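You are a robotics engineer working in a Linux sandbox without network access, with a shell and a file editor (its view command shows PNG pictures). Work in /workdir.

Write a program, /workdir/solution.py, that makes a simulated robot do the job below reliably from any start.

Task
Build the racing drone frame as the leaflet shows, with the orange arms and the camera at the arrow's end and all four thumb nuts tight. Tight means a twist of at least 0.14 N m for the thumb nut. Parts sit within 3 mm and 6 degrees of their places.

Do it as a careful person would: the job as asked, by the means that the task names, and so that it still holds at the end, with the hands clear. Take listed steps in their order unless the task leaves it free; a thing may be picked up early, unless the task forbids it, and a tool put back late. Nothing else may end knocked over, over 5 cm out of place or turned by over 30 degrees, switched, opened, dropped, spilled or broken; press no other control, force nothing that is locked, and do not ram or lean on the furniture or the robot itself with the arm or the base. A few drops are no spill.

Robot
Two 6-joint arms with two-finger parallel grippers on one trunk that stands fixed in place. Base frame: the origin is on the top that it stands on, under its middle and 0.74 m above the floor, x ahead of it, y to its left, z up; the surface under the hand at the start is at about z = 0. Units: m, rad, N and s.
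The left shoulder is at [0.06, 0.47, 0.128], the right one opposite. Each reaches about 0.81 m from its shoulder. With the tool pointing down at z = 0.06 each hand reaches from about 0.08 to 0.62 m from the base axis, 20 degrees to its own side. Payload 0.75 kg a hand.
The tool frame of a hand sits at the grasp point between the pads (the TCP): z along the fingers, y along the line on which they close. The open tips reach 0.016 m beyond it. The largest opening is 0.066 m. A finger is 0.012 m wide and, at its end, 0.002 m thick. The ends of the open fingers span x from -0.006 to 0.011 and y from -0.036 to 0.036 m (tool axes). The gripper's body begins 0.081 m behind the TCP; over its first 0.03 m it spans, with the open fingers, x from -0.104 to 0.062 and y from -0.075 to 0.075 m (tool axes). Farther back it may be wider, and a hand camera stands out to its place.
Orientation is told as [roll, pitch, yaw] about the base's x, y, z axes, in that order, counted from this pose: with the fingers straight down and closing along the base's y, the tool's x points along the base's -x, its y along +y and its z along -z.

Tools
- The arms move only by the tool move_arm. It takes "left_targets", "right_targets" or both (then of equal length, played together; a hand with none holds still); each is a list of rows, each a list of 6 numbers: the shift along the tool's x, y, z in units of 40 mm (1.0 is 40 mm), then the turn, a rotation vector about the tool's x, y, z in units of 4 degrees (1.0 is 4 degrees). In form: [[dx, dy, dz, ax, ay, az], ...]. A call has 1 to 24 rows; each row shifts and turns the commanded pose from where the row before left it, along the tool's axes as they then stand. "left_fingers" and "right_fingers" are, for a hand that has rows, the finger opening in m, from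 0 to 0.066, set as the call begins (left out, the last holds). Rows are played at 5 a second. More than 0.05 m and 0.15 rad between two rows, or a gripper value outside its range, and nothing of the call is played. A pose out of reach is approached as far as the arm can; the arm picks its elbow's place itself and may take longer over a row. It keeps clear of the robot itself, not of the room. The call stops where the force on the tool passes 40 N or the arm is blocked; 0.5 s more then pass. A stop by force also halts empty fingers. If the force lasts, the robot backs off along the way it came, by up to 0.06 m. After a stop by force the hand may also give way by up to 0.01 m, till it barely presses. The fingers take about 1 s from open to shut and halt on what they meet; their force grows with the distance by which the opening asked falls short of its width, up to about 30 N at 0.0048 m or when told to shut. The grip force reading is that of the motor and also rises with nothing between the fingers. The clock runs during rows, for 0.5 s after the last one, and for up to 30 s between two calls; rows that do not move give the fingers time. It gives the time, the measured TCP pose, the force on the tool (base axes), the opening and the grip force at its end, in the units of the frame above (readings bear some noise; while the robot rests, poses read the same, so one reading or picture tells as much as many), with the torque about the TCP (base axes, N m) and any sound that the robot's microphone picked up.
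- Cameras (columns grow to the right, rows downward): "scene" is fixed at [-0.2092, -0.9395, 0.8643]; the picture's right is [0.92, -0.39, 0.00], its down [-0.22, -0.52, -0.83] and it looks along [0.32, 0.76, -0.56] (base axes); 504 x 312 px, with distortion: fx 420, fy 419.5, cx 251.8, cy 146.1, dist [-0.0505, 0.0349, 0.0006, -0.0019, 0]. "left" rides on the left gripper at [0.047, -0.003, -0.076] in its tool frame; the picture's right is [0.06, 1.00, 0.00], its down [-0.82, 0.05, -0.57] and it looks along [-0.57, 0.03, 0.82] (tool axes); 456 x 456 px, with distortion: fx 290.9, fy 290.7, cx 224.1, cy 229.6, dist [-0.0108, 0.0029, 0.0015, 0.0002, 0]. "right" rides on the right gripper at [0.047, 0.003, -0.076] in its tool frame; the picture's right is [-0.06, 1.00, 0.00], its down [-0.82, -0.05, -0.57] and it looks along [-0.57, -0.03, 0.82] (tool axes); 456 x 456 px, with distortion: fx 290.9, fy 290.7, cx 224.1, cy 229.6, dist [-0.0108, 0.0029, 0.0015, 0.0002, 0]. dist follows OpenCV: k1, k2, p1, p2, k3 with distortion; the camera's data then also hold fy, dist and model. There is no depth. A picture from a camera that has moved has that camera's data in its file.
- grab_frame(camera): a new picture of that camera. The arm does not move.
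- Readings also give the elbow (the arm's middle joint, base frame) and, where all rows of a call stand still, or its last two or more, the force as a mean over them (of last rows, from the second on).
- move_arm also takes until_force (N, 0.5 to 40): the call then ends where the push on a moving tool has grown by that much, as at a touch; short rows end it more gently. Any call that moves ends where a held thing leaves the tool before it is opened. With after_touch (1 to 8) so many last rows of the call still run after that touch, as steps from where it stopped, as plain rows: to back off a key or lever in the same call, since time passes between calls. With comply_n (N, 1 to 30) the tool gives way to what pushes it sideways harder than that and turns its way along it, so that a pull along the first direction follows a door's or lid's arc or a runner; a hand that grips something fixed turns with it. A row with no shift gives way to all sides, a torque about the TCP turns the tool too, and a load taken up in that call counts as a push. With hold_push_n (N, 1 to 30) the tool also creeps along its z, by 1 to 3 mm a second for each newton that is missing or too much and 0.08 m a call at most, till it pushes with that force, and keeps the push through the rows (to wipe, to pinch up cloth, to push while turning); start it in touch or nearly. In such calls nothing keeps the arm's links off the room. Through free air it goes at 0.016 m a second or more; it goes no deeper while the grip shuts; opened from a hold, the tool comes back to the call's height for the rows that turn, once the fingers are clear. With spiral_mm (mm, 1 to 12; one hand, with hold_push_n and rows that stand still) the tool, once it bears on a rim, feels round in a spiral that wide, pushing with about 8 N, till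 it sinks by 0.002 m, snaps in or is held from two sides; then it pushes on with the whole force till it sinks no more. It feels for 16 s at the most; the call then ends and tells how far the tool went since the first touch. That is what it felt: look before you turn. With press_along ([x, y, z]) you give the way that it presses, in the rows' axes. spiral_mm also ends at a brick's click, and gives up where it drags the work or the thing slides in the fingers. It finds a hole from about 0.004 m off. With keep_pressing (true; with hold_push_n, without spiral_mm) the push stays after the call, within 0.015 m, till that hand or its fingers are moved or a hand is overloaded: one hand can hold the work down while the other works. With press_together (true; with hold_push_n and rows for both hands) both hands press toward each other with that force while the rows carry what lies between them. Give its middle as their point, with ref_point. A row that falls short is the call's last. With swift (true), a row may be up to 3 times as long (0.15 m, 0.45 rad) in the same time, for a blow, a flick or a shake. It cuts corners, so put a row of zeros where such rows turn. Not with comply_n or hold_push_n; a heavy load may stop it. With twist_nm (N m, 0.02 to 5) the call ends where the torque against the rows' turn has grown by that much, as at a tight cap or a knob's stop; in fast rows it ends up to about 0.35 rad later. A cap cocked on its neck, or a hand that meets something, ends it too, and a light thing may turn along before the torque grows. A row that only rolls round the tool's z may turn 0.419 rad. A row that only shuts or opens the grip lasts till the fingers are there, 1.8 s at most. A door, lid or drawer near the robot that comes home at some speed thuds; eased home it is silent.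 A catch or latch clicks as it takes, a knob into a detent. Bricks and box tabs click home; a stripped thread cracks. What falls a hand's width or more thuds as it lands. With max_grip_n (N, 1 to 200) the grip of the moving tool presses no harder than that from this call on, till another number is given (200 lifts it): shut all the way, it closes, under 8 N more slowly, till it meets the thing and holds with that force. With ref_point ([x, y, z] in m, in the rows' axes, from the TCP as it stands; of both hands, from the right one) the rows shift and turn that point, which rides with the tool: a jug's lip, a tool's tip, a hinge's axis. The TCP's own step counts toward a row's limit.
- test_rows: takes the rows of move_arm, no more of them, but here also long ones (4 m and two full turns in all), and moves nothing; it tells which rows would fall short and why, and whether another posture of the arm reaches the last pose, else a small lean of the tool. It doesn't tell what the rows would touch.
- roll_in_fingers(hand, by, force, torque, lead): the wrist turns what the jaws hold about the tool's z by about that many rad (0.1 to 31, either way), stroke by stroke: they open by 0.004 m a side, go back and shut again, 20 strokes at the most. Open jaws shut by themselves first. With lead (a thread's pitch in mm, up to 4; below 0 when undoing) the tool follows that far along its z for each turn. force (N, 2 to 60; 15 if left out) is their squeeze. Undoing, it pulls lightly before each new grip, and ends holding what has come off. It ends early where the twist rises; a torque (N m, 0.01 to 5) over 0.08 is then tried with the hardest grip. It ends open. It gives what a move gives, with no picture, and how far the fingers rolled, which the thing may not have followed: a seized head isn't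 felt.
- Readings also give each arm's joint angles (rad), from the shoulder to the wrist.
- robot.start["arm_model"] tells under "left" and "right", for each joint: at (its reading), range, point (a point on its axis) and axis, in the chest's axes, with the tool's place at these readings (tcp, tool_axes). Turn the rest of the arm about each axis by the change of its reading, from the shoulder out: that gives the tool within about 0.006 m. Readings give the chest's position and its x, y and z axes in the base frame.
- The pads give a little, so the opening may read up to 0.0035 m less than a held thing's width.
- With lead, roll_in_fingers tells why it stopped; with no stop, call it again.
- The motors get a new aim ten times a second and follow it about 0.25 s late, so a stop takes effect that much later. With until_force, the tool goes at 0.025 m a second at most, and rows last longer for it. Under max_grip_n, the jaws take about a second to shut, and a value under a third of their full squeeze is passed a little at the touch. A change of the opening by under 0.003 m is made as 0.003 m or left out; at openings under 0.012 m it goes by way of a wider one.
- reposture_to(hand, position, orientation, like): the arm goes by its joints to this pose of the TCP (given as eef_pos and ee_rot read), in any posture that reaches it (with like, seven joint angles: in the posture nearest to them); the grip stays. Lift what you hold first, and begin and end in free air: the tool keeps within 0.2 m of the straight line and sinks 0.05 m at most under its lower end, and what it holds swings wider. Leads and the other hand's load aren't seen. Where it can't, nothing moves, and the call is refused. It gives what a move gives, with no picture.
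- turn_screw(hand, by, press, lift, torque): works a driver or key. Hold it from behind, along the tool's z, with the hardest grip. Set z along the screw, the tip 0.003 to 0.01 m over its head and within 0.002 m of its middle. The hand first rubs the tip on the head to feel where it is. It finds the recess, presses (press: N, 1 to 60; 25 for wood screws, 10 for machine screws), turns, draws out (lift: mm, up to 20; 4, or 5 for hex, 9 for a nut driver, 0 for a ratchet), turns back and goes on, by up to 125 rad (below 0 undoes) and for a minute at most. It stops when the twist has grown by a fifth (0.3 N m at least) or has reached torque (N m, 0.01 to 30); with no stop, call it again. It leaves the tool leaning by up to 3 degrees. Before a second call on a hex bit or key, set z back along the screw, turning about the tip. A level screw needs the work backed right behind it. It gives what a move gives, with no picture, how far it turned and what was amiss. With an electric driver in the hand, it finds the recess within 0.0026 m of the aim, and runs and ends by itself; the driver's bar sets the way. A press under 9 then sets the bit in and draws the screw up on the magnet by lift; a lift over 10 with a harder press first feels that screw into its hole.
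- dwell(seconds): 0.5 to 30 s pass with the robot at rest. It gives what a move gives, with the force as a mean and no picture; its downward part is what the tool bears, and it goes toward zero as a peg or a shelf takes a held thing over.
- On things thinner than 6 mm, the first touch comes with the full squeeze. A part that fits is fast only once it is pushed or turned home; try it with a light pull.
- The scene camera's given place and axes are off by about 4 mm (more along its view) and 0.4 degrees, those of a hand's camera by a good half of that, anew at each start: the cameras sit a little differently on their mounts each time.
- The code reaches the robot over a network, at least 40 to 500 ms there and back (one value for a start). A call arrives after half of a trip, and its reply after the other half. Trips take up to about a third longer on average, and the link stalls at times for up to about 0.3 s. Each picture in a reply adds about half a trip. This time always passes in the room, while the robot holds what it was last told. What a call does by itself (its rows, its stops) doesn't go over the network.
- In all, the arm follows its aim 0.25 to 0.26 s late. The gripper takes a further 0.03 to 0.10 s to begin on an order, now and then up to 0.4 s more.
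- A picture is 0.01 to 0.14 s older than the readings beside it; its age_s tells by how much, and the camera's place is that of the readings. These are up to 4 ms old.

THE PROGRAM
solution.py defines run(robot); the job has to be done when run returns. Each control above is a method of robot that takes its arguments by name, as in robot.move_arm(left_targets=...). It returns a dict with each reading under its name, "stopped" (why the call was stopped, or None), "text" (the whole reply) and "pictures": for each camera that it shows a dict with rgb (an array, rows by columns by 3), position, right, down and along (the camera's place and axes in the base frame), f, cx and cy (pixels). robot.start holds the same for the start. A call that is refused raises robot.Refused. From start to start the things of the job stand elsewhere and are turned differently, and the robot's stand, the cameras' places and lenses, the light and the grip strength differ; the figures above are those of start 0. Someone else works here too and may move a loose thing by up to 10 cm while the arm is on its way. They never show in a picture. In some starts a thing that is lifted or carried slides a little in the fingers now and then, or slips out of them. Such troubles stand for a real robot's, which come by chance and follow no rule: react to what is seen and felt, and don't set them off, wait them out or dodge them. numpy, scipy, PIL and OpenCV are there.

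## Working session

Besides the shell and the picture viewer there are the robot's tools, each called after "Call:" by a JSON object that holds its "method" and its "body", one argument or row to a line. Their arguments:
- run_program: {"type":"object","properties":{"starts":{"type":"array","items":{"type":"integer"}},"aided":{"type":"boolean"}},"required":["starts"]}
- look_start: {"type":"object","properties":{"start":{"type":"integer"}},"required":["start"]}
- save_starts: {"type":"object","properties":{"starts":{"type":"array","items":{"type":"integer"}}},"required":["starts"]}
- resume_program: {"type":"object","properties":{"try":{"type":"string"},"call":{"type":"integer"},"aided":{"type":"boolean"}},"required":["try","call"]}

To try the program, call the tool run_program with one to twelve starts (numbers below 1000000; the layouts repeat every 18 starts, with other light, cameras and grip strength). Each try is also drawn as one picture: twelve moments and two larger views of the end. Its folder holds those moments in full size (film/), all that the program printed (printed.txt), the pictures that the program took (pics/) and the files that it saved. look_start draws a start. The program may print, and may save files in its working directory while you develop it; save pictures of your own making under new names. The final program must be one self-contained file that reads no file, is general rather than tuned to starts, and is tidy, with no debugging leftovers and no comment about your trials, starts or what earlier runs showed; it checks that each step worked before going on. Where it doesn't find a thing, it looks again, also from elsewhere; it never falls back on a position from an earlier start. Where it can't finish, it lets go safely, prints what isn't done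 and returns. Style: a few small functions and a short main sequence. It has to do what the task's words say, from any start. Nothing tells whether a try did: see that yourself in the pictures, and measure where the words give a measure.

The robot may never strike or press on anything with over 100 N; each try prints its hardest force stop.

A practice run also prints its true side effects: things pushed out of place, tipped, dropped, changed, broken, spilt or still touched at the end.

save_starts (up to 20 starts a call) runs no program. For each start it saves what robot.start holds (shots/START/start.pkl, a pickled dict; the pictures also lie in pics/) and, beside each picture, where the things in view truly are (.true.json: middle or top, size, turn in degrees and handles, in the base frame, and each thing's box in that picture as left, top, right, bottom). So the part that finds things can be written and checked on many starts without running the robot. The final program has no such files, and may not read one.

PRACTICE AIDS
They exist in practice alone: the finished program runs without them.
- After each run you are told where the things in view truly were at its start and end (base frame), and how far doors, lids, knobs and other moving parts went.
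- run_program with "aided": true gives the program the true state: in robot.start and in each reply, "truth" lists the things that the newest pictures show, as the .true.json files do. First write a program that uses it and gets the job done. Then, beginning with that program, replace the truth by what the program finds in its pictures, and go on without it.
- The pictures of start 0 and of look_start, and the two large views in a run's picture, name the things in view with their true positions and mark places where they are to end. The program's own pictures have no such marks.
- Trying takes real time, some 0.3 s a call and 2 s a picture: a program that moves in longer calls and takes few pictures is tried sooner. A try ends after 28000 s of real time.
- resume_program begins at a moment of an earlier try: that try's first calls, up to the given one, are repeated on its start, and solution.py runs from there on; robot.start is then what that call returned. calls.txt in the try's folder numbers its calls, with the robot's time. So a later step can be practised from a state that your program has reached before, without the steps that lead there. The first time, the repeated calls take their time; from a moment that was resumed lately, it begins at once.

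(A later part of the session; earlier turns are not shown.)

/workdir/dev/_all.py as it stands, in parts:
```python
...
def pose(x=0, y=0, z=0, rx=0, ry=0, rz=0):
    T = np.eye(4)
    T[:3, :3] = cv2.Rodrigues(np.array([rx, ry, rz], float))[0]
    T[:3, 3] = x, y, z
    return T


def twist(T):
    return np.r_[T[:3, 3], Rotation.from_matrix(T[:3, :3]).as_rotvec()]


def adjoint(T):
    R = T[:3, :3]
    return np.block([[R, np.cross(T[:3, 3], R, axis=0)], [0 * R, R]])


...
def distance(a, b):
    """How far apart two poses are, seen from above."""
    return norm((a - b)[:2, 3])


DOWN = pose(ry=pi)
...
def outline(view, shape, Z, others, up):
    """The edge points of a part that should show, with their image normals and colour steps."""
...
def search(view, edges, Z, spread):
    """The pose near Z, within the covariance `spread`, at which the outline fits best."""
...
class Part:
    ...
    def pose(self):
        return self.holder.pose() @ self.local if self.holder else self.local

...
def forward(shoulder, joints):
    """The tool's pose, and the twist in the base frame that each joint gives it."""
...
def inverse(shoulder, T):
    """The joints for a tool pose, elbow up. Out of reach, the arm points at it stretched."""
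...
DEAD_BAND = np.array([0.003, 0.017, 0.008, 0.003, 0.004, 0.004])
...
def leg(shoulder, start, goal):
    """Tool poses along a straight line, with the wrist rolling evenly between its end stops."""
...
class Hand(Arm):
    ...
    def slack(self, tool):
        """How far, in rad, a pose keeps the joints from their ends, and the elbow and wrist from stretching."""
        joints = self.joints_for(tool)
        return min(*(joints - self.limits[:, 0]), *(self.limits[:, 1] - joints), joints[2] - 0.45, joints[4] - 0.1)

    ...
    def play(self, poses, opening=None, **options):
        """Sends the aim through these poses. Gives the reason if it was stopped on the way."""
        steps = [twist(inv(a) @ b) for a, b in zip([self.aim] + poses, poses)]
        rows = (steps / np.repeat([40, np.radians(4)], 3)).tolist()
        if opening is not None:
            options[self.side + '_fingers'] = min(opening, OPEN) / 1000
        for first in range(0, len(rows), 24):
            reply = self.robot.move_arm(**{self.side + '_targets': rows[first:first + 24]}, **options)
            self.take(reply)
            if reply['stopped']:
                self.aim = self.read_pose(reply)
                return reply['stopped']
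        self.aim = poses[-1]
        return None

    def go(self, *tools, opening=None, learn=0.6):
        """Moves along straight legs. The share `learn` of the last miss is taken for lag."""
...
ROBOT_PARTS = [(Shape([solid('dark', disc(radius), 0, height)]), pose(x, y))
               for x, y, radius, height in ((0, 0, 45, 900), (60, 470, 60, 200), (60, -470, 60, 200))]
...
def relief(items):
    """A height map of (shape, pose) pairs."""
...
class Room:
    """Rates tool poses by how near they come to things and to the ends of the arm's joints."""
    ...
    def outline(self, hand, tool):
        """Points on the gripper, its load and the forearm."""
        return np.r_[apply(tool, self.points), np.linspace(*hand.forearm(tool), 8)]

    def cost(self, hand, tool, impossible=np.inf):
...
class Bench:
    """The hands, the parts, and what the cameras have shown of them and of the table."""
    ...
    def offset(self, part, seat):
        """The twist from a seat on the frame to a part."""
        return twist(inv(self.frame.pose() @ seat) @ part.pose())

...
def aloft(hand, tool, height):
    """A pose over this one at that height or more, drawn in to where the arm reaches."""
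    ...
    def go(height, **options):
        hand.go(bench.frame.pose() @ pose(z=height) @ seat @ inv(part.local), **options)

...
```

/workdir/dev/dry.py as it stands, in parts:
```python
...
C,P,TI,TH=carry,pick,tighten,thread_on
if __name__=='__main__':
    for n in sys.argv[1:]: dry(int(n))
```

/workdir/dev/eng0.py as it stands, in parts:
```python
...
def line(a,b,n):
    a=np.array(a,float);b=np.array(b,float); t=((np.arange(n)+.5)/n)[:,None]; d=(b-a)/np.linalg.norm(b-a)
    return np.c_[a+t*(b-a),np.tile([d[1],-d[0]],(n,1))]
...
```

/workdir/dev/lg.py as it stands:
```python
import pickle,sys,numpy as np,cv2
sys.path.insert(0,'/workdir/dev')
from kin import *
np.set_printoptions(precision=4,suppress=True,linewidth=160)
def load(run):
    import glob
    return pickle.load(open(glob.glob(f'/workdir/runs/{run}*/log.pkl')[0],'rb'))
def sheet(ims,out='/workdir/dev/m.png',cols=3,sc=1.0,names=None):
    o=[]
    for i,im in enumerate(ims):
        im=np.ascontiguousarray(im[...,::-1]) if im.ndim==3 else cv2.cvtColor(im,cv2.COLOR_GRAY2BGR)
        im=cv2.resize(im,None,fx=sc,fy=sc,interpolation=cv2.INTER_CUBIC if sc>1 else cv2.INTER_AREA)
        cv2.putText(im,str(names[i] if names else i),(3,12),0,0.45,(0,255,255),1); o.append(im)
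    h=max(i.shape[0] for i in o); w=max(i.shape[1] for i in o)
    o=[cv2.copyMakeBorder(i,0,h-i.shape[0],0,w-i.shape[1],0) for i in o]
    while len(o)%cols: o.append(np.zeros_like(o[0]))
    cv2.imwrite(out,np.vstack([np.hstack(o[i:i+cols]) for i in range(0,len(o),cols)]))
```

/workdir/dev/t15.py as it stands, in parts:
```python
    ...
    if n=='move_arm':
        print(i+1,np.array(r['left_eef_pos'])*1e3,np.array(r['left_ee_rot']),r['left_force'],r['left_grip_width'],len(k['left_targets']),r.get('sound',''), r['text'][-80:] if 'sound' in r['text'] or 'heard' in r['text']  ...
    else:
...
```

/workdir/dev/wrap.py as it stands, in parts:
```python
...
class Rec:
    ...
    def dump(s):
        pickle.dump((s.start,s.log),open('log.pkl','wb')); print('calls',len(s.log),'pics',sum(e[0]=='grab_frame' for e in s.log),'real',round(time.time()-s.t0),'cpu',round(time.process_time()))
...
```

View /workdir/dev/m.png

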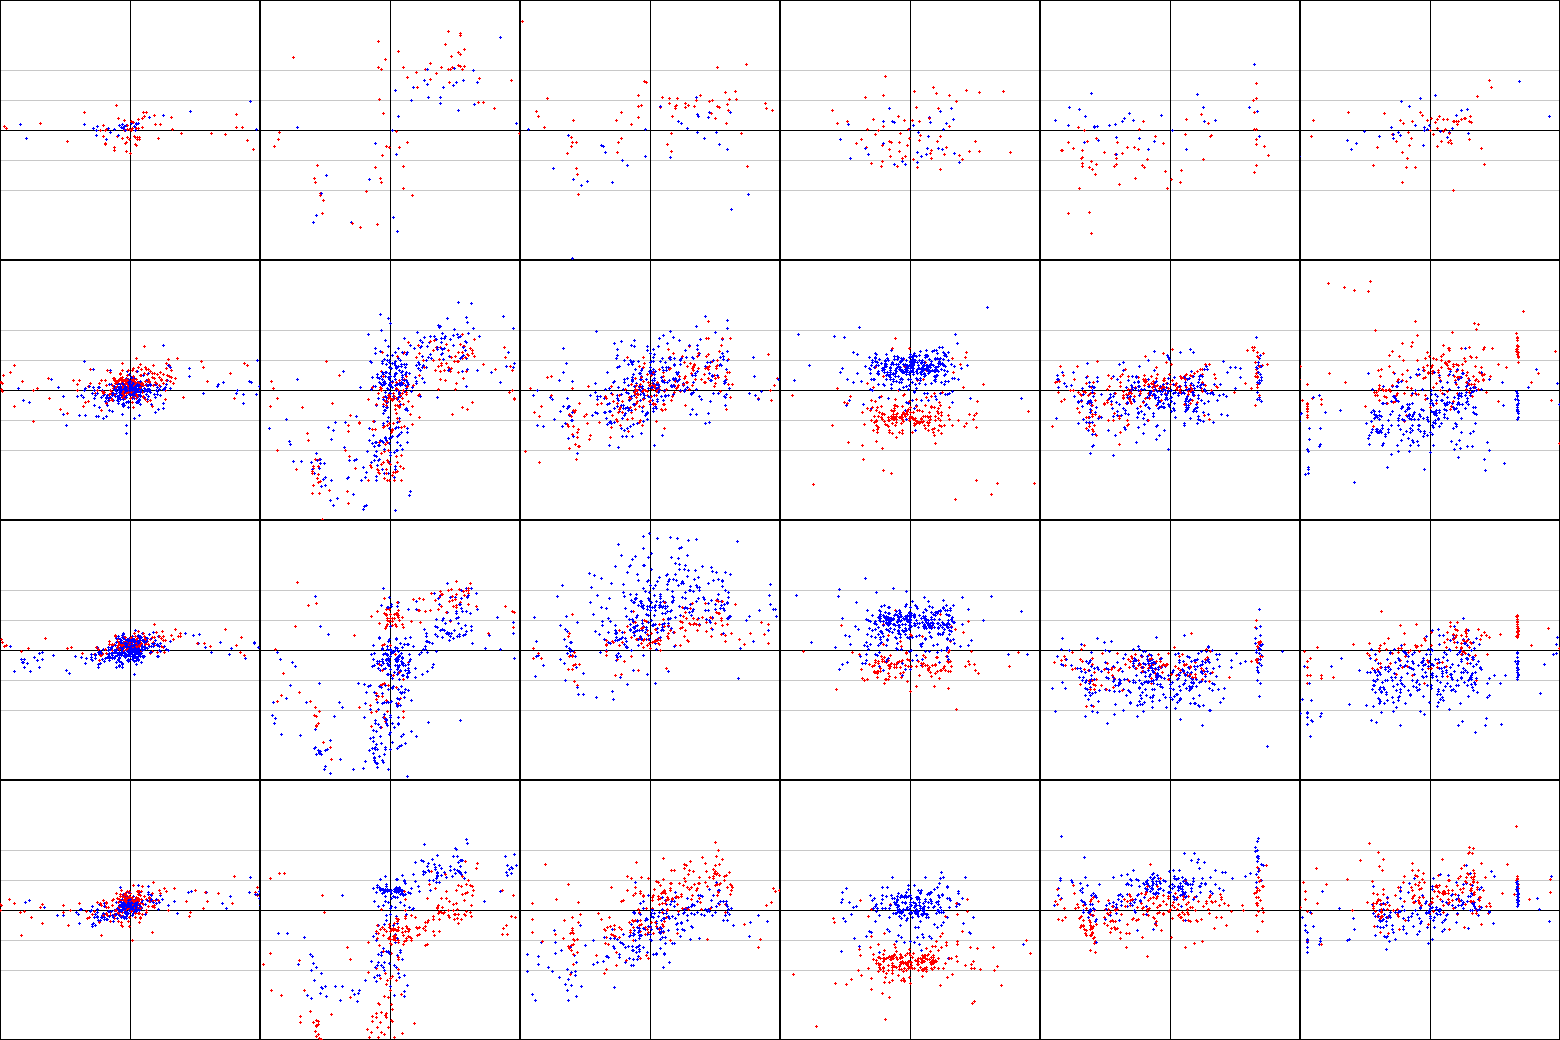

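```bash
cd /workdir/dev; export OMP_NUM_THREADS=1 OPENBLAS_NUM_THREADS=1; python - <<'E'
import pickle,numpy as np,glob
np.set_printoptions(suppress=True,linewidth=200,precision=2)
Z=[];S=[]
for f in glob.glob('/tmp/jd_024*.pkl'):
    D=pickle.load(open(f,'rb')); last={}
    for d in D:
        p=last.get(d['side']); last[d['side']]=d
        if p and not d['stop'] and not p['stop'] and d['gf']<3 and p['gf']<3 and not d['keys']:
            du=(d['u']-p['u'])*1e3; dq=(d['q']-p['q'])*1e3
            if abs(du).max()<1e-3: Z.append(dq)
            elif abs(du).max()<45 and d['rows']==1: S.append(np.r_[du,dq,(p['u']-p['q'])*1e3,(d['u']-d['q'])*1e3])
Z=np.array(Z);S=np.array(S); print(len(Z),'still: rms dq',Z.std(0))
print(len(S))
for j in range(6):
    du,dq=S[:,j],S[:,6+j]
    out=[]
    for lo,hi in ((0,2),(2,4),(4,7),(7,11),(11,16),(16,25),(25,45)):
        m=(abs(du)>=lo)&(abs(du)<hi)
        if m.sum()>5: v=dq[m]*np.sign(du[m]); out.append('%4.1f:%4.1f±%3.1f'%(abs(du[m]).mean(),v.mean(),v.std()))
    print(j+1,'  '.join(out))
# correlation of the residuals
R=S[:,18:]-S[:,12:18]; print(np.corrcoef(R.T))
E
```

```text
79 still: rms dq [0.54 0.74 2.41 1.37 2.6  2.2 ]
1531
1  0.8: 0.5±1.4   2.9: 1.2±2.2   5.3: 2.1±2.4   8.3: 4.9±4.0  12.4:13.5±2.1
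2  0.8: 0.4±1.8   3.0: 1.3±2.5   5.3: 2.2±3.5   9.1: 3.9±5.3  13.4: 7.8±7.5  19.5: 6.2±9.8  32.2: 3.8±9.4
3  0.8: 0.7±3.3   2.9: 1.9±4.3   5.5: 3.7±4.4   8.8: 6.1±5.8  13.6: 5.3±6.5  19.6: 8.5±6.2  28.6:18.8±10.7
4  0.9: 0.9±2.6   2.9: 2.2±3.1   5.4: 3.0±3.1   8.3: 5.8±3.5  12.3:10.1±4.5  18.8:20.5±6.2  33.3:30.7±7.7
5  0.7: 0.7±3.6   3.0: 2.4±5.1   5.4: 2.6±4.7   9.2: 4.4±4.4  13.3:10.2±5.3  19.9:20.7±5.8  29.2:29.5±7.9
6  1.0: 1.3±4.4   3.0: 3.7±5.3   5.4: 5.0±6.4   9.0: 7.2±6.9  12.6:11.4±7.0  19.2:23.1±7.6  28.7:29.6±10.0
[[ 1.    0.02 -0.05 -0.36 -0.03  0.24]
 [ 0.02  1.   -0.03  0.03 -0.03 -0.09]
 [-0.05 -0.03  1.   -0.02 -0.62 -0.08]
 [-0.36  0.03 -0.02  1.    0.05 -0.37]
 [-0.03 -0.03 -0.62  0.05  1.   -0.01]
 [ 0.24 -0.09 -0.08 -0.37 -0.01  1.  ]]
```

```bash
cd /workdir; cat mk.sh; sed -n 60,117p src/c_filter.py; sed -n 1,60p src/a_shapes.py
```

```text
#!/bin/sh
cd /workdir; cat src/[a-z]_*.py $1 > solution.py; python -c "import ast;ast.parse(open('solution.py').read())"; wc -l solution.py
        self.belief.loosen(self, sigmas, keep=0)

    def correct(self, step):
        self.local = nudged(self.local, step)

    def pose(self):
        return self.holder.pose() @ self.local if self.holder else self.local

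    def movers(self):
        """The parts whose shifting would shift this one."""
        return [self, self.holder] if isinstance(self.holder, Part) else [self]

    def rows(self):
        """How the filter's errors move the part, as a twist in the base frame."""
        parent = self.holder.pose() if self.holder else np.eye(4)
        own = self.belief.rows(self, adjoint(parent @ pose(*self.local[:3, 3])))
        return own + self.holder.rows() if self.holder else own

    def seen_from(self, hand):
        """Its pose in a hand's camera, and how the filter's errors move it there, along its own axes."""
        T = self.pose()
        return inv(hand.camera()) @ T, adjoint(inv(T)) @ (self.rows() - hand.rows(of_camera=True))


# ---------------------------------------------------------------------------------- arms

UPPER_ARM, ELBOW_BEND, FOREARM, WRIST_TO_TCP = 305.85, 0.196, 300, 200
JOINT_AXES = 2, 1, 1, 2, 1, 2
LINKS = [np.eye(4), pose(ry=ELBOW_BEND) @ pose(z=UPPER_ARM) @ pose(ry=-ELBOW_BEND), pose(z=FOREARM),
         np.eye(4), np.eye(4), pose(z=WRIST_TO_TCP)]


def forward(shoulder, joints):
    """The tool's pose, and the twist in the base frame that each joint gives it."""
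    T, screws = pose(*shoulder), []
    for angle, axis, link in zip(joints, JOINT_AXES, LINKS):
        screws.append(np.r_[np.cross(T[:3, 3], T[:3, axis]), T[:3, axis]])
        T = T @ pose(0, 0, 0, *angle * np.eye(3)[axis]) @ link
    return T, np.transpose(screws)


def inverse(shoulder, T):
    """The joints for a tool pose, elbow up. Out of reach, the arm points at it stretched."""
    x, y, z = T[:3, 3] - WRIST_TO_TCP * T[:3, 2] - shoulder
    span = (x * x + y * y + z * z - UPPER_ARM ** 2 - FOREARM ** 2) / (2 * UPPER_ARM * FOREARM)
    bend = np.arccos(np.clip(span, -1, 1))
    waist = np.arctan2(y, x)
    lean = np.arctan2(np.hypot(x, y), z) - np.arctan2(FOREARM * np.sin(bend), UPPER_ARM + FOREARM * np.cos(bend))
    W = (pose(rz=waist) @ pose(ry=lean + bend))[:3, :3].T @ T[:3, :3]
    return np.array([waist, lean - ELBOW_BEND, bend + ELBOW_BEND,
                     np.arctan2(W[1, 2], W[0, 2]), np.arccos(W[2, 2]), np.arctan2(W[2, 1], -W[2, 0])])


JOINT_ERROR = np.array([0.015, 0.015, 0.02, 0.04, 0.04, 0.04])
JOINT_DRIFT = np.array([0.003, 0.004, 0.006, 0.008, 0.01, 0.006])
MOUNT_ERROR = np.array([2, 2, 3, 0.005, 0.005, 0.005])


"""Builds the racing drone frame with two arms and their hand cameras.

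Each part has a small solid model. The models are fitted to the edges in the pictures, and one
Kalman filter keeps the parts' poses together with the errors of the arms and camera mounts.
Lengths are in mm, angles in rad, poses are 4x4 matrices, twists are (shift, rotation vector).
"""
from collections import namedtuple
from contextlib import suppress

import cv2
import numpy as np
from numpy import pi
from numpy.linalg import inv, norm
from scipy.spatial.transform import Rotation


class Setback(Exception):
    """A step went wrong and has to start over."""


class Trouble(Exception):
    """The job can't be finished."""


# ---------------------------------------------------------------------------------- poses

def pose(x=0, y=0, z=0, rx=0, ry=0, rz=0):
    T = np.eye(4)
    T[:3, :3] = cv2.Rodrigues(np.array([rx, ry, rz], float))[0]
    T[:3, 3] = x, y, z
    return T


def twist(T):
    return np.r_[T[:3, 3], Rotation.from_matrix(T[:3, :3]).as_rotvec()]


def adjoint(T):
    R = T[:3, :3]
    return np.block([[R, np.cross(T[:3, 3], R, axis=0)], [0 * R, R]])


def apply(T, points):
    return points @ T[:3, :3].T + T[:3, 3]


def nudged(T, step):
    """The pose shifted, and turned about its own origin, along its parent's axes."""
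    moved = pose(0, 0, 0, *step[3:]) @ T
    moved[:3, 3] = T[:3, 3] + step[:3]
    return moved


def unit(vectors):
    return vectors / (norm(vectors, axis=-1, keepdims=True) + 1e-9)


def distance(a, b):
    """How far apart two poses are, seen from above."""
    return norm((a - b)[:2, 3])
```

```bash
cd /workdir; cat > dev/exp1.py <<'E'

# ---- experiment
import pickle,time,traceback
def relaxed(h,goal):
    tool,screws=forward(h.shoulder,h.joints+h.offset+h.drift)
    J=(adjoint(pose(*-tool[:3,3]))@screws)[:3]
    step=np.zeros(6); step[[0,2,4]]=np.linalg.solve(J[:,[0,2,4]],(goal-tool)[:3,3])
    return step
def probe(robot,b,rng,out):
    for n in range(260):
        h=b.hands[n%2]; s=np.sign(h.shoulder[1])
        if n%4<2: r,a=rng.uniform(90,260),rng.uniform(-1.5,0.6); x,y=60+r*np.cos(a),s*(470+r*np.sin(a))
        else: x,y=rng.uniform(70,220),rng.uniform(-130,200)*s
        lean=rng.choice([0,0,0.35,0.5,0.8,0.9,1.5]); 
        T=pose(x,y,rng.uniform(12,40),rz=rng.uniform(-pi,pi))@pose(ry=lean*rng.choice([-1,1]))@DOWN
        if h.slack(T)<0.1: continue
        up=aloft(h,T,190)
        try: P=leg(h.shoulder,h.aim,up); Q=leg(h.shoulder,up,T)
        except Exception: continue
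        P=[P[i] for i in np.unique(np.linspace(0,len(P)-1,12).round().astype(int))]
        Q=[Q[i] for i in np.unique(np.linspace(0,len(Q)-1,8).round().astype(int))]
        poses=P+Q; steps=[twist(inv(a)@c) for a,c in zip([h.aim]+poses,poses)]
        try: r=robot.test_rows(**{h.side+'_targets':(steps/np.repeat([40,np.radians(4)],3)).tolist()})
        except robot.Refused as e: r={'text':'REFUSED '+str(e)}
        out.append((h.side,poses,r['text']))
def run(robot):
    global DEAD_BAND
    b=Bench(robot); rng=np.random.default_rng(int(abs(robot.start['left_eef_pos'][0])*1e4)); out=[]; tr=[]; t0=time.time()
    for h in b.hands: h.offset[:]=0; h.drift[:]=0
    try:
        for h in b.hands: h.go(pose(260,h.shoulder[1],250)@DOWN)
        for k in range(2): probe(robot,b,rng,out)
        print(len(out),time.time()-t0)
        BIG,SMALL=DEAD_BAND,np.array([0.002,0.017,0.005,0.001,0.002,0.002])
        for h in b.hands:
            s=np.sign(h.shoulder[1])
            for n in range(66):
                while True:
                    T=pose(rng.uniform(170,420),s*rng.uniform(-30,330),88,rz=rng.uniform(-pi,pi))@DOWN
                    if h.slack(T)>0.25 and h.slack(T@pose(z=-70))>0.15 and distance(T,pose(*h.shoulder))>220: break
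                m='ABCDEF'[n%6]; DEAD_BAND=SMALL if m in 'CD' else BIG
                h.go(aloft(h,h.pose(),158),T@pose(z=-70)); h.go(T@pose(z=-28)); h.go(T@pose(z=-5)); h.go(T); E=[twist(inv(T)@h.pose())]
                for it in range(5):
                    if m=='A': h.go(T)
                    if m=='D': h.go(T,learn=0.5)
                    if m in 'BC': h.go(forward(h.shoulder,h.joints+relaxed(h,T))[0],learn=0.5)
                    if m=='E': h.play([forward(h.shoulder,inverse(h.shoulder,h.aim)+0.9*relaxed(h,T))[0]])
                    if m=='F': h.play([pose(*0.9*(T-h.pose())[:3,3])@h.aim])
                    E.append(twist(inv(T)@h.pose()))
                tr.append((m,h.side,T,np.array(E)))
            h.go(aloft(h,h.pose(),200),pose(260,h.shoulder[1],250)@DOWN)
    except Exception: traceback.print_exc(limit=-3)
    pickle.dump((out,tr),open('exp.pkl','wb')); print(len(tr),time.time()-t0)
E
./mk.sh dev/exp1.py
```

```text
1719 solution.py
```

Call:
{"method": "run_program", "body": {
  "starts": [125,127,128,130],
  "aided": true
}}

```text
start 125: the program ran to its end; ended at 1567 s after 1636 calls; force stops 0; side effects: none; picture: runs/025_start125/film.png
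truly, at the start (base frame, m): bottom plate middle [0.333, 0.083, 0.025], turned 122.0 degrees; motor arm middle [0.276, 0.236, 0.021], turned -106.0 degrees; motor arm middle [0.368, 0.289, 0.021], turned -103.0 degrees; motor arm middle [0.483, 0.268, 0.021], turned 96.0 degrees; camera deck middle [0.47, 0.111, 0.011], turned 177.0 degrees; top plate middle [0.247, -0.125, 0.008], turned -137.0 degrees; spacer middle [0.485, -0.009, 0.012], turned -10.0 degrees; spacer middle [0.436, -0.103, 0.012], turned -87.0 degrees; spacer middle [0.288, -0.244, 0.012], turned -105.0 degrees; spacer middle [0.279, -0.012, 0.012], turned -137.0 degrees; thumb nut middle [0.118, -0.188, 0.007], turned -104.0 degrees; thumb nut middle [0.44, -0.176, 0.007], turned -91.0 degrees; thumb nut middle [0.427, -0.269, 0.007], turned -88.0 degrees; thumb nut middle [0.369, -0.122, 0.007], turned 13.0 degrees; racing frame leaflet middle [0.63, -0.008, 0.133], turned -90.0 degrees; push-on propeller middle [0.303, -0.385, 0.008], turned -95.0 degrees
truly, at the end (base frame, m): bottom plate middle [0.333, 0.083, 0.025], turned 122.0 degrees; motor arm middle [0.276, 0.236, 0.021], turned -106.0 degrees; motor arm middle [0.368, 0.289, 0.021], turned -103.0 degrees; motor arm middle [0.483, 0.268, 0.021], turned 96.0 degrees; camera deck middle [0.47, 0.111, 0.011], turned 177.0 degrees; top plate middle [0.247, -0.125, 0.008], turned -137.0 degrees; spacer middle [0.485, -0.009, 0.012], turned -10.0 degrees; spacer middle [0.288, -0.244, 0.012], turned -105.0 degrees; spacer middle [0.279, -0.012, 0.012], turned -137.0 degrees; thumb nut middle [0.118, -0.188, 0.007], turned -104.0 degrees; thumb nut middle [0.427, -0.269, 0.007], turned -88.0 degrees; thumb nut middle [0.369, -0.122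, 0.007], turned 13.0 degrees; propeller duct middle [0.286, -0.5, 0.013], turned -90.0 degrees; push-on propeller middle [0.245, -0.385, 0.008], turned -84.0 degrees; push-on propeller middle [0.303, -0.385, 0.008], turned -95.0 degrees; push-on propeller middle [0.361, -0.385, 0.008], turned -98.0 degrees
420 100.87323904037476
132 933.4208016395569

start 127: the program ran to its end; ended at 1476 s after 1622 calls; force stops 0; side effects: none; picture: runs/025_start127/film.png
truly, at the start (base frame, m): bottom plate middle [0.351, 0.052, 0.025], turned 106.0 degrees; motor arm middle [0.127, 0.271, 0.021], turned 104.0 degrees; motor arm middle [0.243, 0.266, 0.021], turned -75.0 degrees; motor arm middle [0.337, 0.27, 0.021], turned -108.0 degrees; motor arm middle [0.416, 0.331, 0.021], turned 90.0 degrees; camera deck middle [0.374, -0.121, 0.011], turned -55.0 degrees; top plate middle [0.119, 0.078, 0.008], turned -107.0 degrees; spacer middle [0.204, -0.029, 0.012], turned 34.0 degrees; spacer middle [0.143, -0.054, 0.012], turned 11.0 degrees; spacer middle [0.231, 0.102, 0.012], turned -12.0 degrees; spacer middle [0.208, -0.111, 0.012], turned -121.0 degrees; thumb nut middle [0.133, -0.242, 0.007], turned 37.0 degrees; thumb nut middle [0.22, -0.17, 0.007], turned -106.0 degrees; thumb nut middle [0.268, -0.235, 0.007], turned -66.0 degrees; thumb nut middle [0.33, -0.228, 0.007], turned -70.0 degrees; racing frame leaflet middle [0.546, 0.186, 0.133], turned -90.0 degrees
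truly, at the end (base frame, m): bottom plate middle [0.351, 0.052, 0.025], turned 106.0 degrees; motor arm middle [0.127, 0.271, 0.021], turned 104.0 degrees; motor arm middle [0.243, 0.266, 0.021], turned -75.0 degrees; motor arm middle [0.337, 0.27, 0.021], turned -108.0 degrees; motor arm middle [0.416, 0.331, 0.021], turned 90.0 degrees; camera deck middle [0.374, -0.121, 0.011], turned -55.0 degrees; top plate middle [0.119, 0.078, 0.008], turned -107.0 degrees; spacer middle [0.204, -0.029, 0.012], turned 34.0 degrees; spacer middle [0.143, -0.054, 0.012], turned 11.0 degrees; spacer middle [0.231, 0.102, 0.012], turned -12.0 degrees; spacer middle [0.208, -0.111, 0.012], turned -121.0 degrees; thumb nut middle [0.133, -0.242, 0.007], turned 37.0 degrees; thumb nut middle [0.22, -0.17, 0.007], turned -106.0 degrees; thumb nut middle [0.268, -0.235, 0.007], turned -66.0 degrees; thumb nut middle [0.33, -0.228, 0.007], turned -70.0 degrees; propeller duct middle [0.236, -0.45, 0.013], turned -90.0 degrees
393 84.82933831214905
132 918.6575498580933

start 128: the program ran to its end; ended at 1671 s after 1642 calls; force stops 0; side effects: none; picture: runs/025_start128/film.png
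truly, at the start (base frame, m): bottom plate middle [0.312, 0.039, 0.025], turned -80.0 degrees; motor arm middle [0.156, 0.245, 0.021], turned 79.0 degrees; motor arm middle [0.267, 0.177, 0.021], turned -70.0 degrees; motor arm middle [0.348, 0.221, 0.021], turned -85.0 degrees; motor arm middle [0.431, 0.23, 0.021], turned 85.0 degrees; camera deck middle [0.312, -0.088, 0.011], turned 81.0 degrees; top plate middle [0.169, -0.092, 0.008], turned 90.0 degrees; spacer middle [0.098, -0.088, 0.012], turned -154.0 degrees; spacer middle [0.262, -0.272, 0.012], turned -128.0 degrees; spacer middle [0.289, -0.183, 0.012], turned 26.0 degrees; spacer middle [0.403, -0.055, 0.012], turned -128.0 degrees; thumb nut middle [0.318, -0.273, 0.007], turned -83.0 degrees; thumb nut middle [0.205, -0.27, 0.007], turned -75.0 degrees; thumb nut middle [0.362, -0.185, 0.007], turned -93.0 degrees; thumb nut middle [0.474, -0.228, 0.007], turned -97.0 degrees; racing frame leaflet middle [0.576, 0.015, 0.133], turned -90.0 degrees
truly, at the end (base frame, m): bottom plate middle [0.312, 0.039, 0.025], turned -80.0 degrees; motor arm middle [0.156, 0.245, 0.021], turned 79.0 degrees; motor arm middle [0.267, 0.177, 0.021], turned -70.0 degrees; motor arm middle [0.348, 0.221, 0.021], turned -85.0 degrees; motor arm middle [0.431, 0.23, 0.021], turned 85.0 degrees; camera deck middle [0.312, -0.088, 0.011], turned 81.0 degrees; top plate middle [0.169, -0.092, 0.008], turned 90.0 degrees; spacer middle [0.098, -0.088, 0.012], turned -154.0 degrees; spacer middle [0.262, -0.272, 0.012], turned -128.0 degrees; spacer middle [0.289, -0.183, 0.012], turned 26.0 degrees; spacer middle [0.403, -0.055, 0.012], turned -128.0 degrees; thumb nut middle [0.318, -0.273, 0.007], turned -83.0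 degrees; thumb nut middle [0.205, -0.27, 0.007], turned -75.0 degrees; thumb nut middle [0.362, -0.185, 0.007], turned -93.0 degrees; thumb nut middle [0.474, -0.228, 0.007], turned -97.0 degrees; push-on propeller middle [0.253, -0.435, 0.008], turned -95.0 degrees
429 114.38709259033203
132 1029.731107711792

start 130: the program ran to its end; ended at 1589 s after 1625 calls; force stops 0; side effects: none; picture: runs/025_start130/film.png
truly, at the start (base frame, m): bottom plate middle [0.261, 0.053, 0.025], turned -145.0 degrees; motor arm middle [0.325, 0.251, 0.021], turned -99.0 degrees; motor arm middle [0.395, 0.234, 0.021], turned -90.0 degrees; motor arm middle [0.473, 0.217, 0.021], turned 70.0 degrees; camera deck middle [0.425, 0.025, 0.011], turned -136.0 degrees; top plate middle [0.192, -0.127, 0.008], turned 15.0 degrees; spacer middle [0.289, -0.078, 0.012], turned -125.0 degrees; spacer middle [0.499, -0.074, 0.012], turned 124.0 degrees; spacer middle [0.36, -0.127, 0.012], turned -174.0 degrees; spacer middle [0.593, -0.289, 0.012], turned -46.0 degrees; thumb nut middle [0.163, -0.304, 0.007], turned 136.0 degrees; thumb nut middle [0.242, -0.291, 0.007], turned -69.0 degrees; thumb nut middle [0.373, -0.296, 0.007], turned -87.0 degrees; thumb nut middle [0.388, -0.254, 0.007], turned -110.0 degrees; racing frame leaflet middle [0.626, 0.015, 0.133], turned -90.0 degrees; push-on propeller middle [0.303, -0.435, 0.008], turned -95.0 degrees
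truly, at the end (base frame, m): bottom plate middle [0.261, 0.053, 0.025], turned -145.0 degrees; motor arm middle [0.184, 0.238, 0.021], turned 81.0 degrees; motor arm middle [0.325, 0.251, 0.021], turned -99.0 degrees; motor arm middle [0.395, 0.234, 0.021], turned -90.0 degrees; motor arm middle [0.473, 0.217, 0.021], turned 70.0 degrees; camera deck middle [0.425, 0.025, 0.011], turned -136.0 degrees; top plate middle [0.192, -0.127, 0.008], turned 15.0 degrees; spacer middle [0.289, -0.078, 0.012], turned -125.0 degrees; spacer middle [0.499, -0.074, 0.012], turned 124.0 degrees; spacer middle [0.36, -0.127, 0.012], turned -174.0 degrees; spacer middle [0.593, -0.289, 0.012], turned -46.0 degrees; thumb nut middle [0.163, -0.304, 0.007], turned 136.0 degrees; thumb nut middle [0.242, -0.291, 0.007], turned -69.0 degrees; thumb nut middle [0.373, -0.296, 0.007], turned -87.0 degrees; thumb nut middle [0.353, -0.201, 0.007], turned -91.0 degrees; push-on propeller middle [0.245, -0.435, 0.008], turned -84.0 degrees
401 91.80618453025818
132 952.634697675705
```

```bash
cd /workdir/dev; export OMP_NUM_THREADS=1 OPENBLAS_NUM_THREADS=1; python - <<'E'
import pickle,numpy as np,glob,collections,re
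np.set_printoptions(suppress=True,linewidth=200,precision=2)
O=[];TR=[]
for f in glob.glob('../runs/025_*/exp.pkl'):
    o,t=pickle.load(open(f,'rb')); O+=o; TR+=t
for m in 'ABCDEF':
    E=np.array([t[3] for t in TR if t[0]==m]); xy=np.hypot(E[...,0],E[...,1])
    print(m,len(E),'xy rms',np.sqrt((xy**2).mean(0)),'z rms',np.sqrt((E[...,2]**2).mean(0)),'rot',np.sqrt((E[:,-1,3:]**2).sum(-1).mean()).round(3))
    ok=(xy<0.8)&(abs(E[...,2])<1.6); print('    reached by',np.maximum.accumulate(ok,1).mean(0))
c=collections.Counter(re.sub(r'[-0-9.]+','#',o[2])[:260] for o in O)
for k,v in c.most_common(8): print(v,k)
E
```

```text
A 88 xy rms [0.77 0.88 0.81 0.65 0.66 0.83] z rms [0.98 1.21 0.9  0.77 0.67 0.62] rot 0.005
    reached by [0.66 0.82 0.9  0.94 0.98 0.99]
B 88 xy rms [0.73 0.86 0.79 0.68 0.59 0.52] z rms [1.25 0.97 0.72 0.93 0.62 0.66] rot 0.006
    reached by [0.6  0.8  0.91 0.97 0.98 1.  ]
C 88 xy rms [0.83 0.81 0.71 0.59 0.58 0.56] z rms [1.08 1.05 0.86 0.53 0.54 0.49] rot 0.006
    reached by [0.58 0.77 0.9  0.97 0.99 0.99]
D 88 xy rms [0.85 0.71 0.74 0.66 0.59 0.66] z rms [1.22 1.33 1.01 0.81 0.8  0.59] rot 0.004
    reached by [0.6  0.8  0.89 0.94 0.99 1.  ]
E 88 xy rms [0.85 0.76 1.15 1.52 1.32 1.06] z rms [1.07 1.56 1.76 1.37 1.03 0.84] rot 0.011
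    reached by [0.57 0.75 0.76 0.8  0.88 0.92]
F 88 xy rms [0.82 0.77 0.87 1.18 1.17 1.14] z rms [0.91 1.43 1.65 1.59 1.46 1.27] rot 0.009
    reached by [0.59 0.73 0.77 0.82 0.86 0.89]
1080 every row is in reach
84 right hand would fall short: row #, # (row #: the arm would meet the robot's body; short by # m and # rad; no clear posture reaches the last pose from here)
81 left hand would fall short: row #, # (row #: the arm would meet the robot's body; short by # m and # rad; no clear posture reaches the last pose from here)
57 right hand would fall short: row # (row #: the arm would meet the robot's body; short by # m and # rad; no clear posture reaches the last pose from here; it does with the tool turned by [#, #, #] rad about the base axes)
52 left hand would fall short: row # (row #: the arm would meet the robot's body; short by # m and # rad; no clear posture reaches the last pose from here; it does with the tool turned by [#, #, #] rad about the base axes)
42 left hand would fall short: row #, # (row #: the arm would meet the robot's body; short by # m and # rad; no clear posture reaches the last pose from here; it does with the tool turned by [#, #, #] rad about the base axes)
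34 right hand would fall short: row #, # (row #: the arm would meet the robot's body; short by # m and # rad; no clear posture reaches the last pose from here; it does with the tool turned by [#, #, #] rad about the base axes)
24 left hand would fall short: row #, #, # (row #: the arm would meet the robot's body; short by # m and # rad; no clear posture reaches the last pose from here)
```

```bash
cd /workdir/dev; export OMP_NUM_THREADS=1 OPENBLAS_NUM_THREADS=1; cat > sc.py <<'E'
from eng import *
import re
O=[]
for f in glob.glob('../runs/025_*/exp.pkl'): O+=pickle.load(open(f,'rb'))[0]
st,_=load('024_start129'); b=Bench(type('F',(),dict(start=st))()); H={h.side:h for h in b.hands}
for h in b.hands: h.offset[:]=0; h.drift[:]=0
D=[]
for side,poses,text in O:
    if 'REFUSED' in text: continue
    m=re.search(r'row ([0-9, ]+)\(row (\d+): ([^;]*); short by ([0-9.]+) m and ([0-9.]+)',text)
    bad=set(map(int,m.group(1).replace(',',' ').split())) if m else set()
    if m and 'body' not in m.group(3): continue
    first=min(bad) if bad else 99
    for i,T in enumerate(poses):
        if i+1>first: break
        if i>=len(poses)-6 or i+1==first: D.append((side,T,i+1==first,float(m.group(4))*1e3 if i+1==first else 0,i+1==len(poses)))
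if __name__=='__main__':
    print(len(D),sum(d[2] for d in D))
    import collections
    print(collections.Counter(re.search(r'\(row \d+: ([^;]*)',t).group(1) for _,_,t in O if '(row' in t))
    room=Room(relief(ROBOT_PARTS),30)
    c=collections.Counter((d[2],min(room.cost(H[d[0]],d[1],99)//1,99)>=99) for d in D); print(c)
    # near the shoulder / near the trunk
    im=np.full((700,1400,3),255,np.uint8)
    for side,T,bad,short,last in D:
        h=H[side]; P=room.outline(h,T); s=np.sign(h.shoulder[1])
        if T[2,3]<60:
            col=(255,0,0) if bad else (0,160,0)
            blocked=room.cost(h,T,99)>=99
            cv2.circle(im,(int(T[1,3]*s*1.0+150+700*blocked),int(650-T[0,3]*1.8)),2,col,-1)
    sheet([im],out='m.png',cols=1)
E
python sc.py
```

```text
8841 510
Counter({"the arm would meet the robot's body": 510, 'joint 5 at its end (1 is at the shoulder)': 53})
Counter({(False, np.False_): 6269, (False, True): 2062, (True, True): 419, (True, np.False_): 91})
```

View /workdir/dev/m.png

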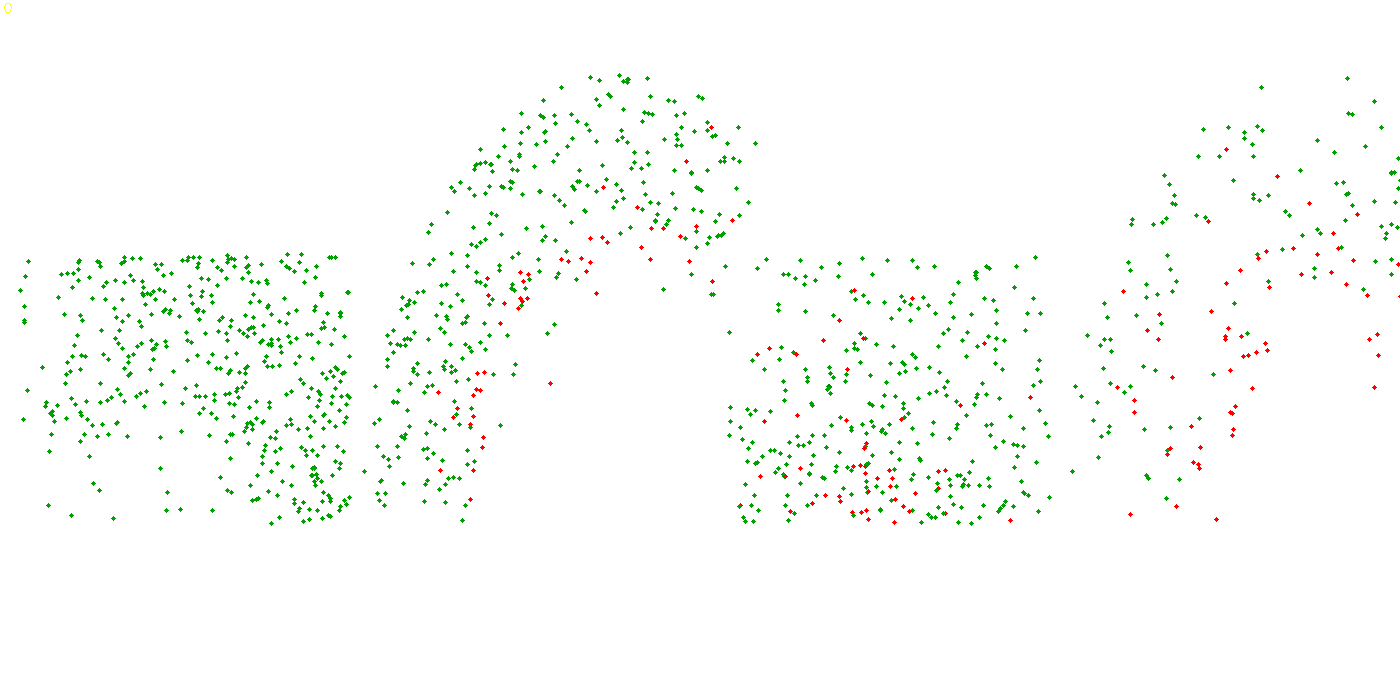

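```bash
cd /workdir/dev; export OMP_NUM_THREADS=1 OPENBLAS_NUM_THREADS=1; cat > sc2.py <<'E'
from sc import *
room=Room(relief(ROBOT_PARTS),30)
S=[d for d in D if abs(d[1][1,3])>215]
P=[room.outline(H[d[0]],d[1])[:-7]-(*H[d[0]].shoulder[:2],0) for d in S]; bad=np.array([d[2] for d in S])
for hgt in (60,100,130,160,200,260):
    r=np.array([np.hypot(*p[p[:,2]<hgt,:2].T).min(initial=999) for p in P])
    print(hgt,[(R,int((bad&(r>R)).sum()),int((~bad&(r<=R)).sum())) for R in (63,75,90,100,110,120,130)])
print(bad.sum(),(~bad).sum())
im=np.full((700,1400,3),255,np.uint8)
for d,p,b_ in zip(S,P,bad):
    q=p[p[:,2]<200]
    if len(q):
        k=np.hypot(*q[:,:2].T).argmin(); s=np.sign(H[d[0]].shoulder[1])
        cv2.circle(im,(int(400+2*q[k,1]*s),int(500-2*q[k,0])),2 if b_ else 1,(255,0,0) if b_ else (0,160,0),-1)
        cv2.circle(im,(int(750+3*np.hypot(*q[k,:2])),int(650-3*q[k,2])),2 if b_ else 1,(255,0,0) if b_ else (0,160,0),-1)
for R in (60,100): cv2.circle(im,(400,500),2*R,(0,0,0)); cv2.line(im,(750+3*R,0),(750+3*R,700),(0,0,0))
sheet([im],out='m.png',cols=1)
E
python sc2.py; python - <<'E'
import pickle
for run in ('111','122'):
    D=pickle.load(open(f'/tmp/jd_024_start{run}.pkl','rb'))
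    print([ (d['i'],d['text'][:110]) for d in D if 'reach' in d['text'] or 'short' in d['text']][:5])
E
grep -B8 "! grip_motor" ../runs/024_start1{11,22}/events.txt | cut -c30-190
```

```text
60 [(63, 386, 0), (75, 374, 6), (90, 322, 27), (100, 274, 44), (110, 230, 53), (120, 185, 75), (130, 138, 120)]
100 [(63, 324, 17), (75, 262, 45), (90, 164, 141), (100, 109, 225), (110, 61, 297), (120, 36, 409), (130, 29, 534)]
130 [(63, 244, 50), (75, 170, 135), (90, 90, 280), (100, 42, 398), (110, 23, 493), (120, 15, 645), (130, 14, 770)]
160 [(63, 136, 155), (75, 92, 338), (90, 41, 570), (100, 14, 740), (110, 7, 886), (120, 4, 1075), (130, 4, 1234)]
200 [(63, 118, 408), (75, 75, 670), (90, 30, 1042), (100, 5, 1309), (110, 1, 1542), (120, 0, 1811), (130, 0, 2048)]
260 [(63, 115, 799), (75, 74, 1106), (90, 30, 1484), (100, 5, 1739), (110, 1, 1962), (120, 0, 2251), (130, 0, 2476)]
397 3927
[]
[]
xt-1146 < swing_of 0 = -0.006
xt-1146 > tighten  c2 left motor 0 lean 0.80 yaw 0.40 -0.006
xt-1146 > grip_motor  right 0 -0.006 (87.8 3.6 24.1|0.47 -2.30 0.20)
xt-1151      SURPRISE orange arm#1
xt-1151      SURPRISE bottom plate#0
xt-1151      see r orange arm#1 0.751 moved 5.7 -0.6 9.2|-9 13 -8
xt-1153      see r orange arm#1 0.738 moved -0.0 0.5 0.6|-1 -3 -1
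xt-1158      settle 4 5.639
xt:1158 ! grip_motor the fingers do not get around the motor

xt-1029      SURPRISE bottom plate#0
xt-1029      see r thumb nut#11 0.985 moved 0.1 -0.0 1.3|-0 3 -30
xt-1029 < swing_of 3 = -0.029
xt-1029 > tighten  c1 left motor 3 lean 0.80 yaw 0.41 -0.029
xt-1029 > grip_motor  right 3 -0.029 (87.8 3.7 24.1|0.48 -2.30 0.20)
xt-1033      see r white arm#3 0.671 moved -1.1 3.3 6.3|13 8 25
xt-1035      see r white arm#3 0.694 moved 1.5 1.4 -1.3|3 -13 2
xt-1040      settle 4 9.115
xt:1040 ! grip_motor the fingers do not get around the motor
xt-1040 ! tighten the fingers do not get around the motor
xt-1040 > free_hands 
xt-1042 < swing_of 3 = -0.015
xt-1042 > tighten  c1 left motor 3 lean 0.80 yaw 0.40 -0.015
xt-1042 > grip_motor  right 3 -0.015 (87.8 3.7 24.1|0.47 -2.30 0.20)
xt-1044      see r white arm#3 0.738 moved -1.9 0.1 2.1|-2 5 -3
xt-1046      see r white arm#3 0.747 moved 1.2 -0.4 -1.2|-1 -7 4
xt-1051      settle 4 9.317
xt:1051 ! grip_motor the fingers do not get around the motor
```

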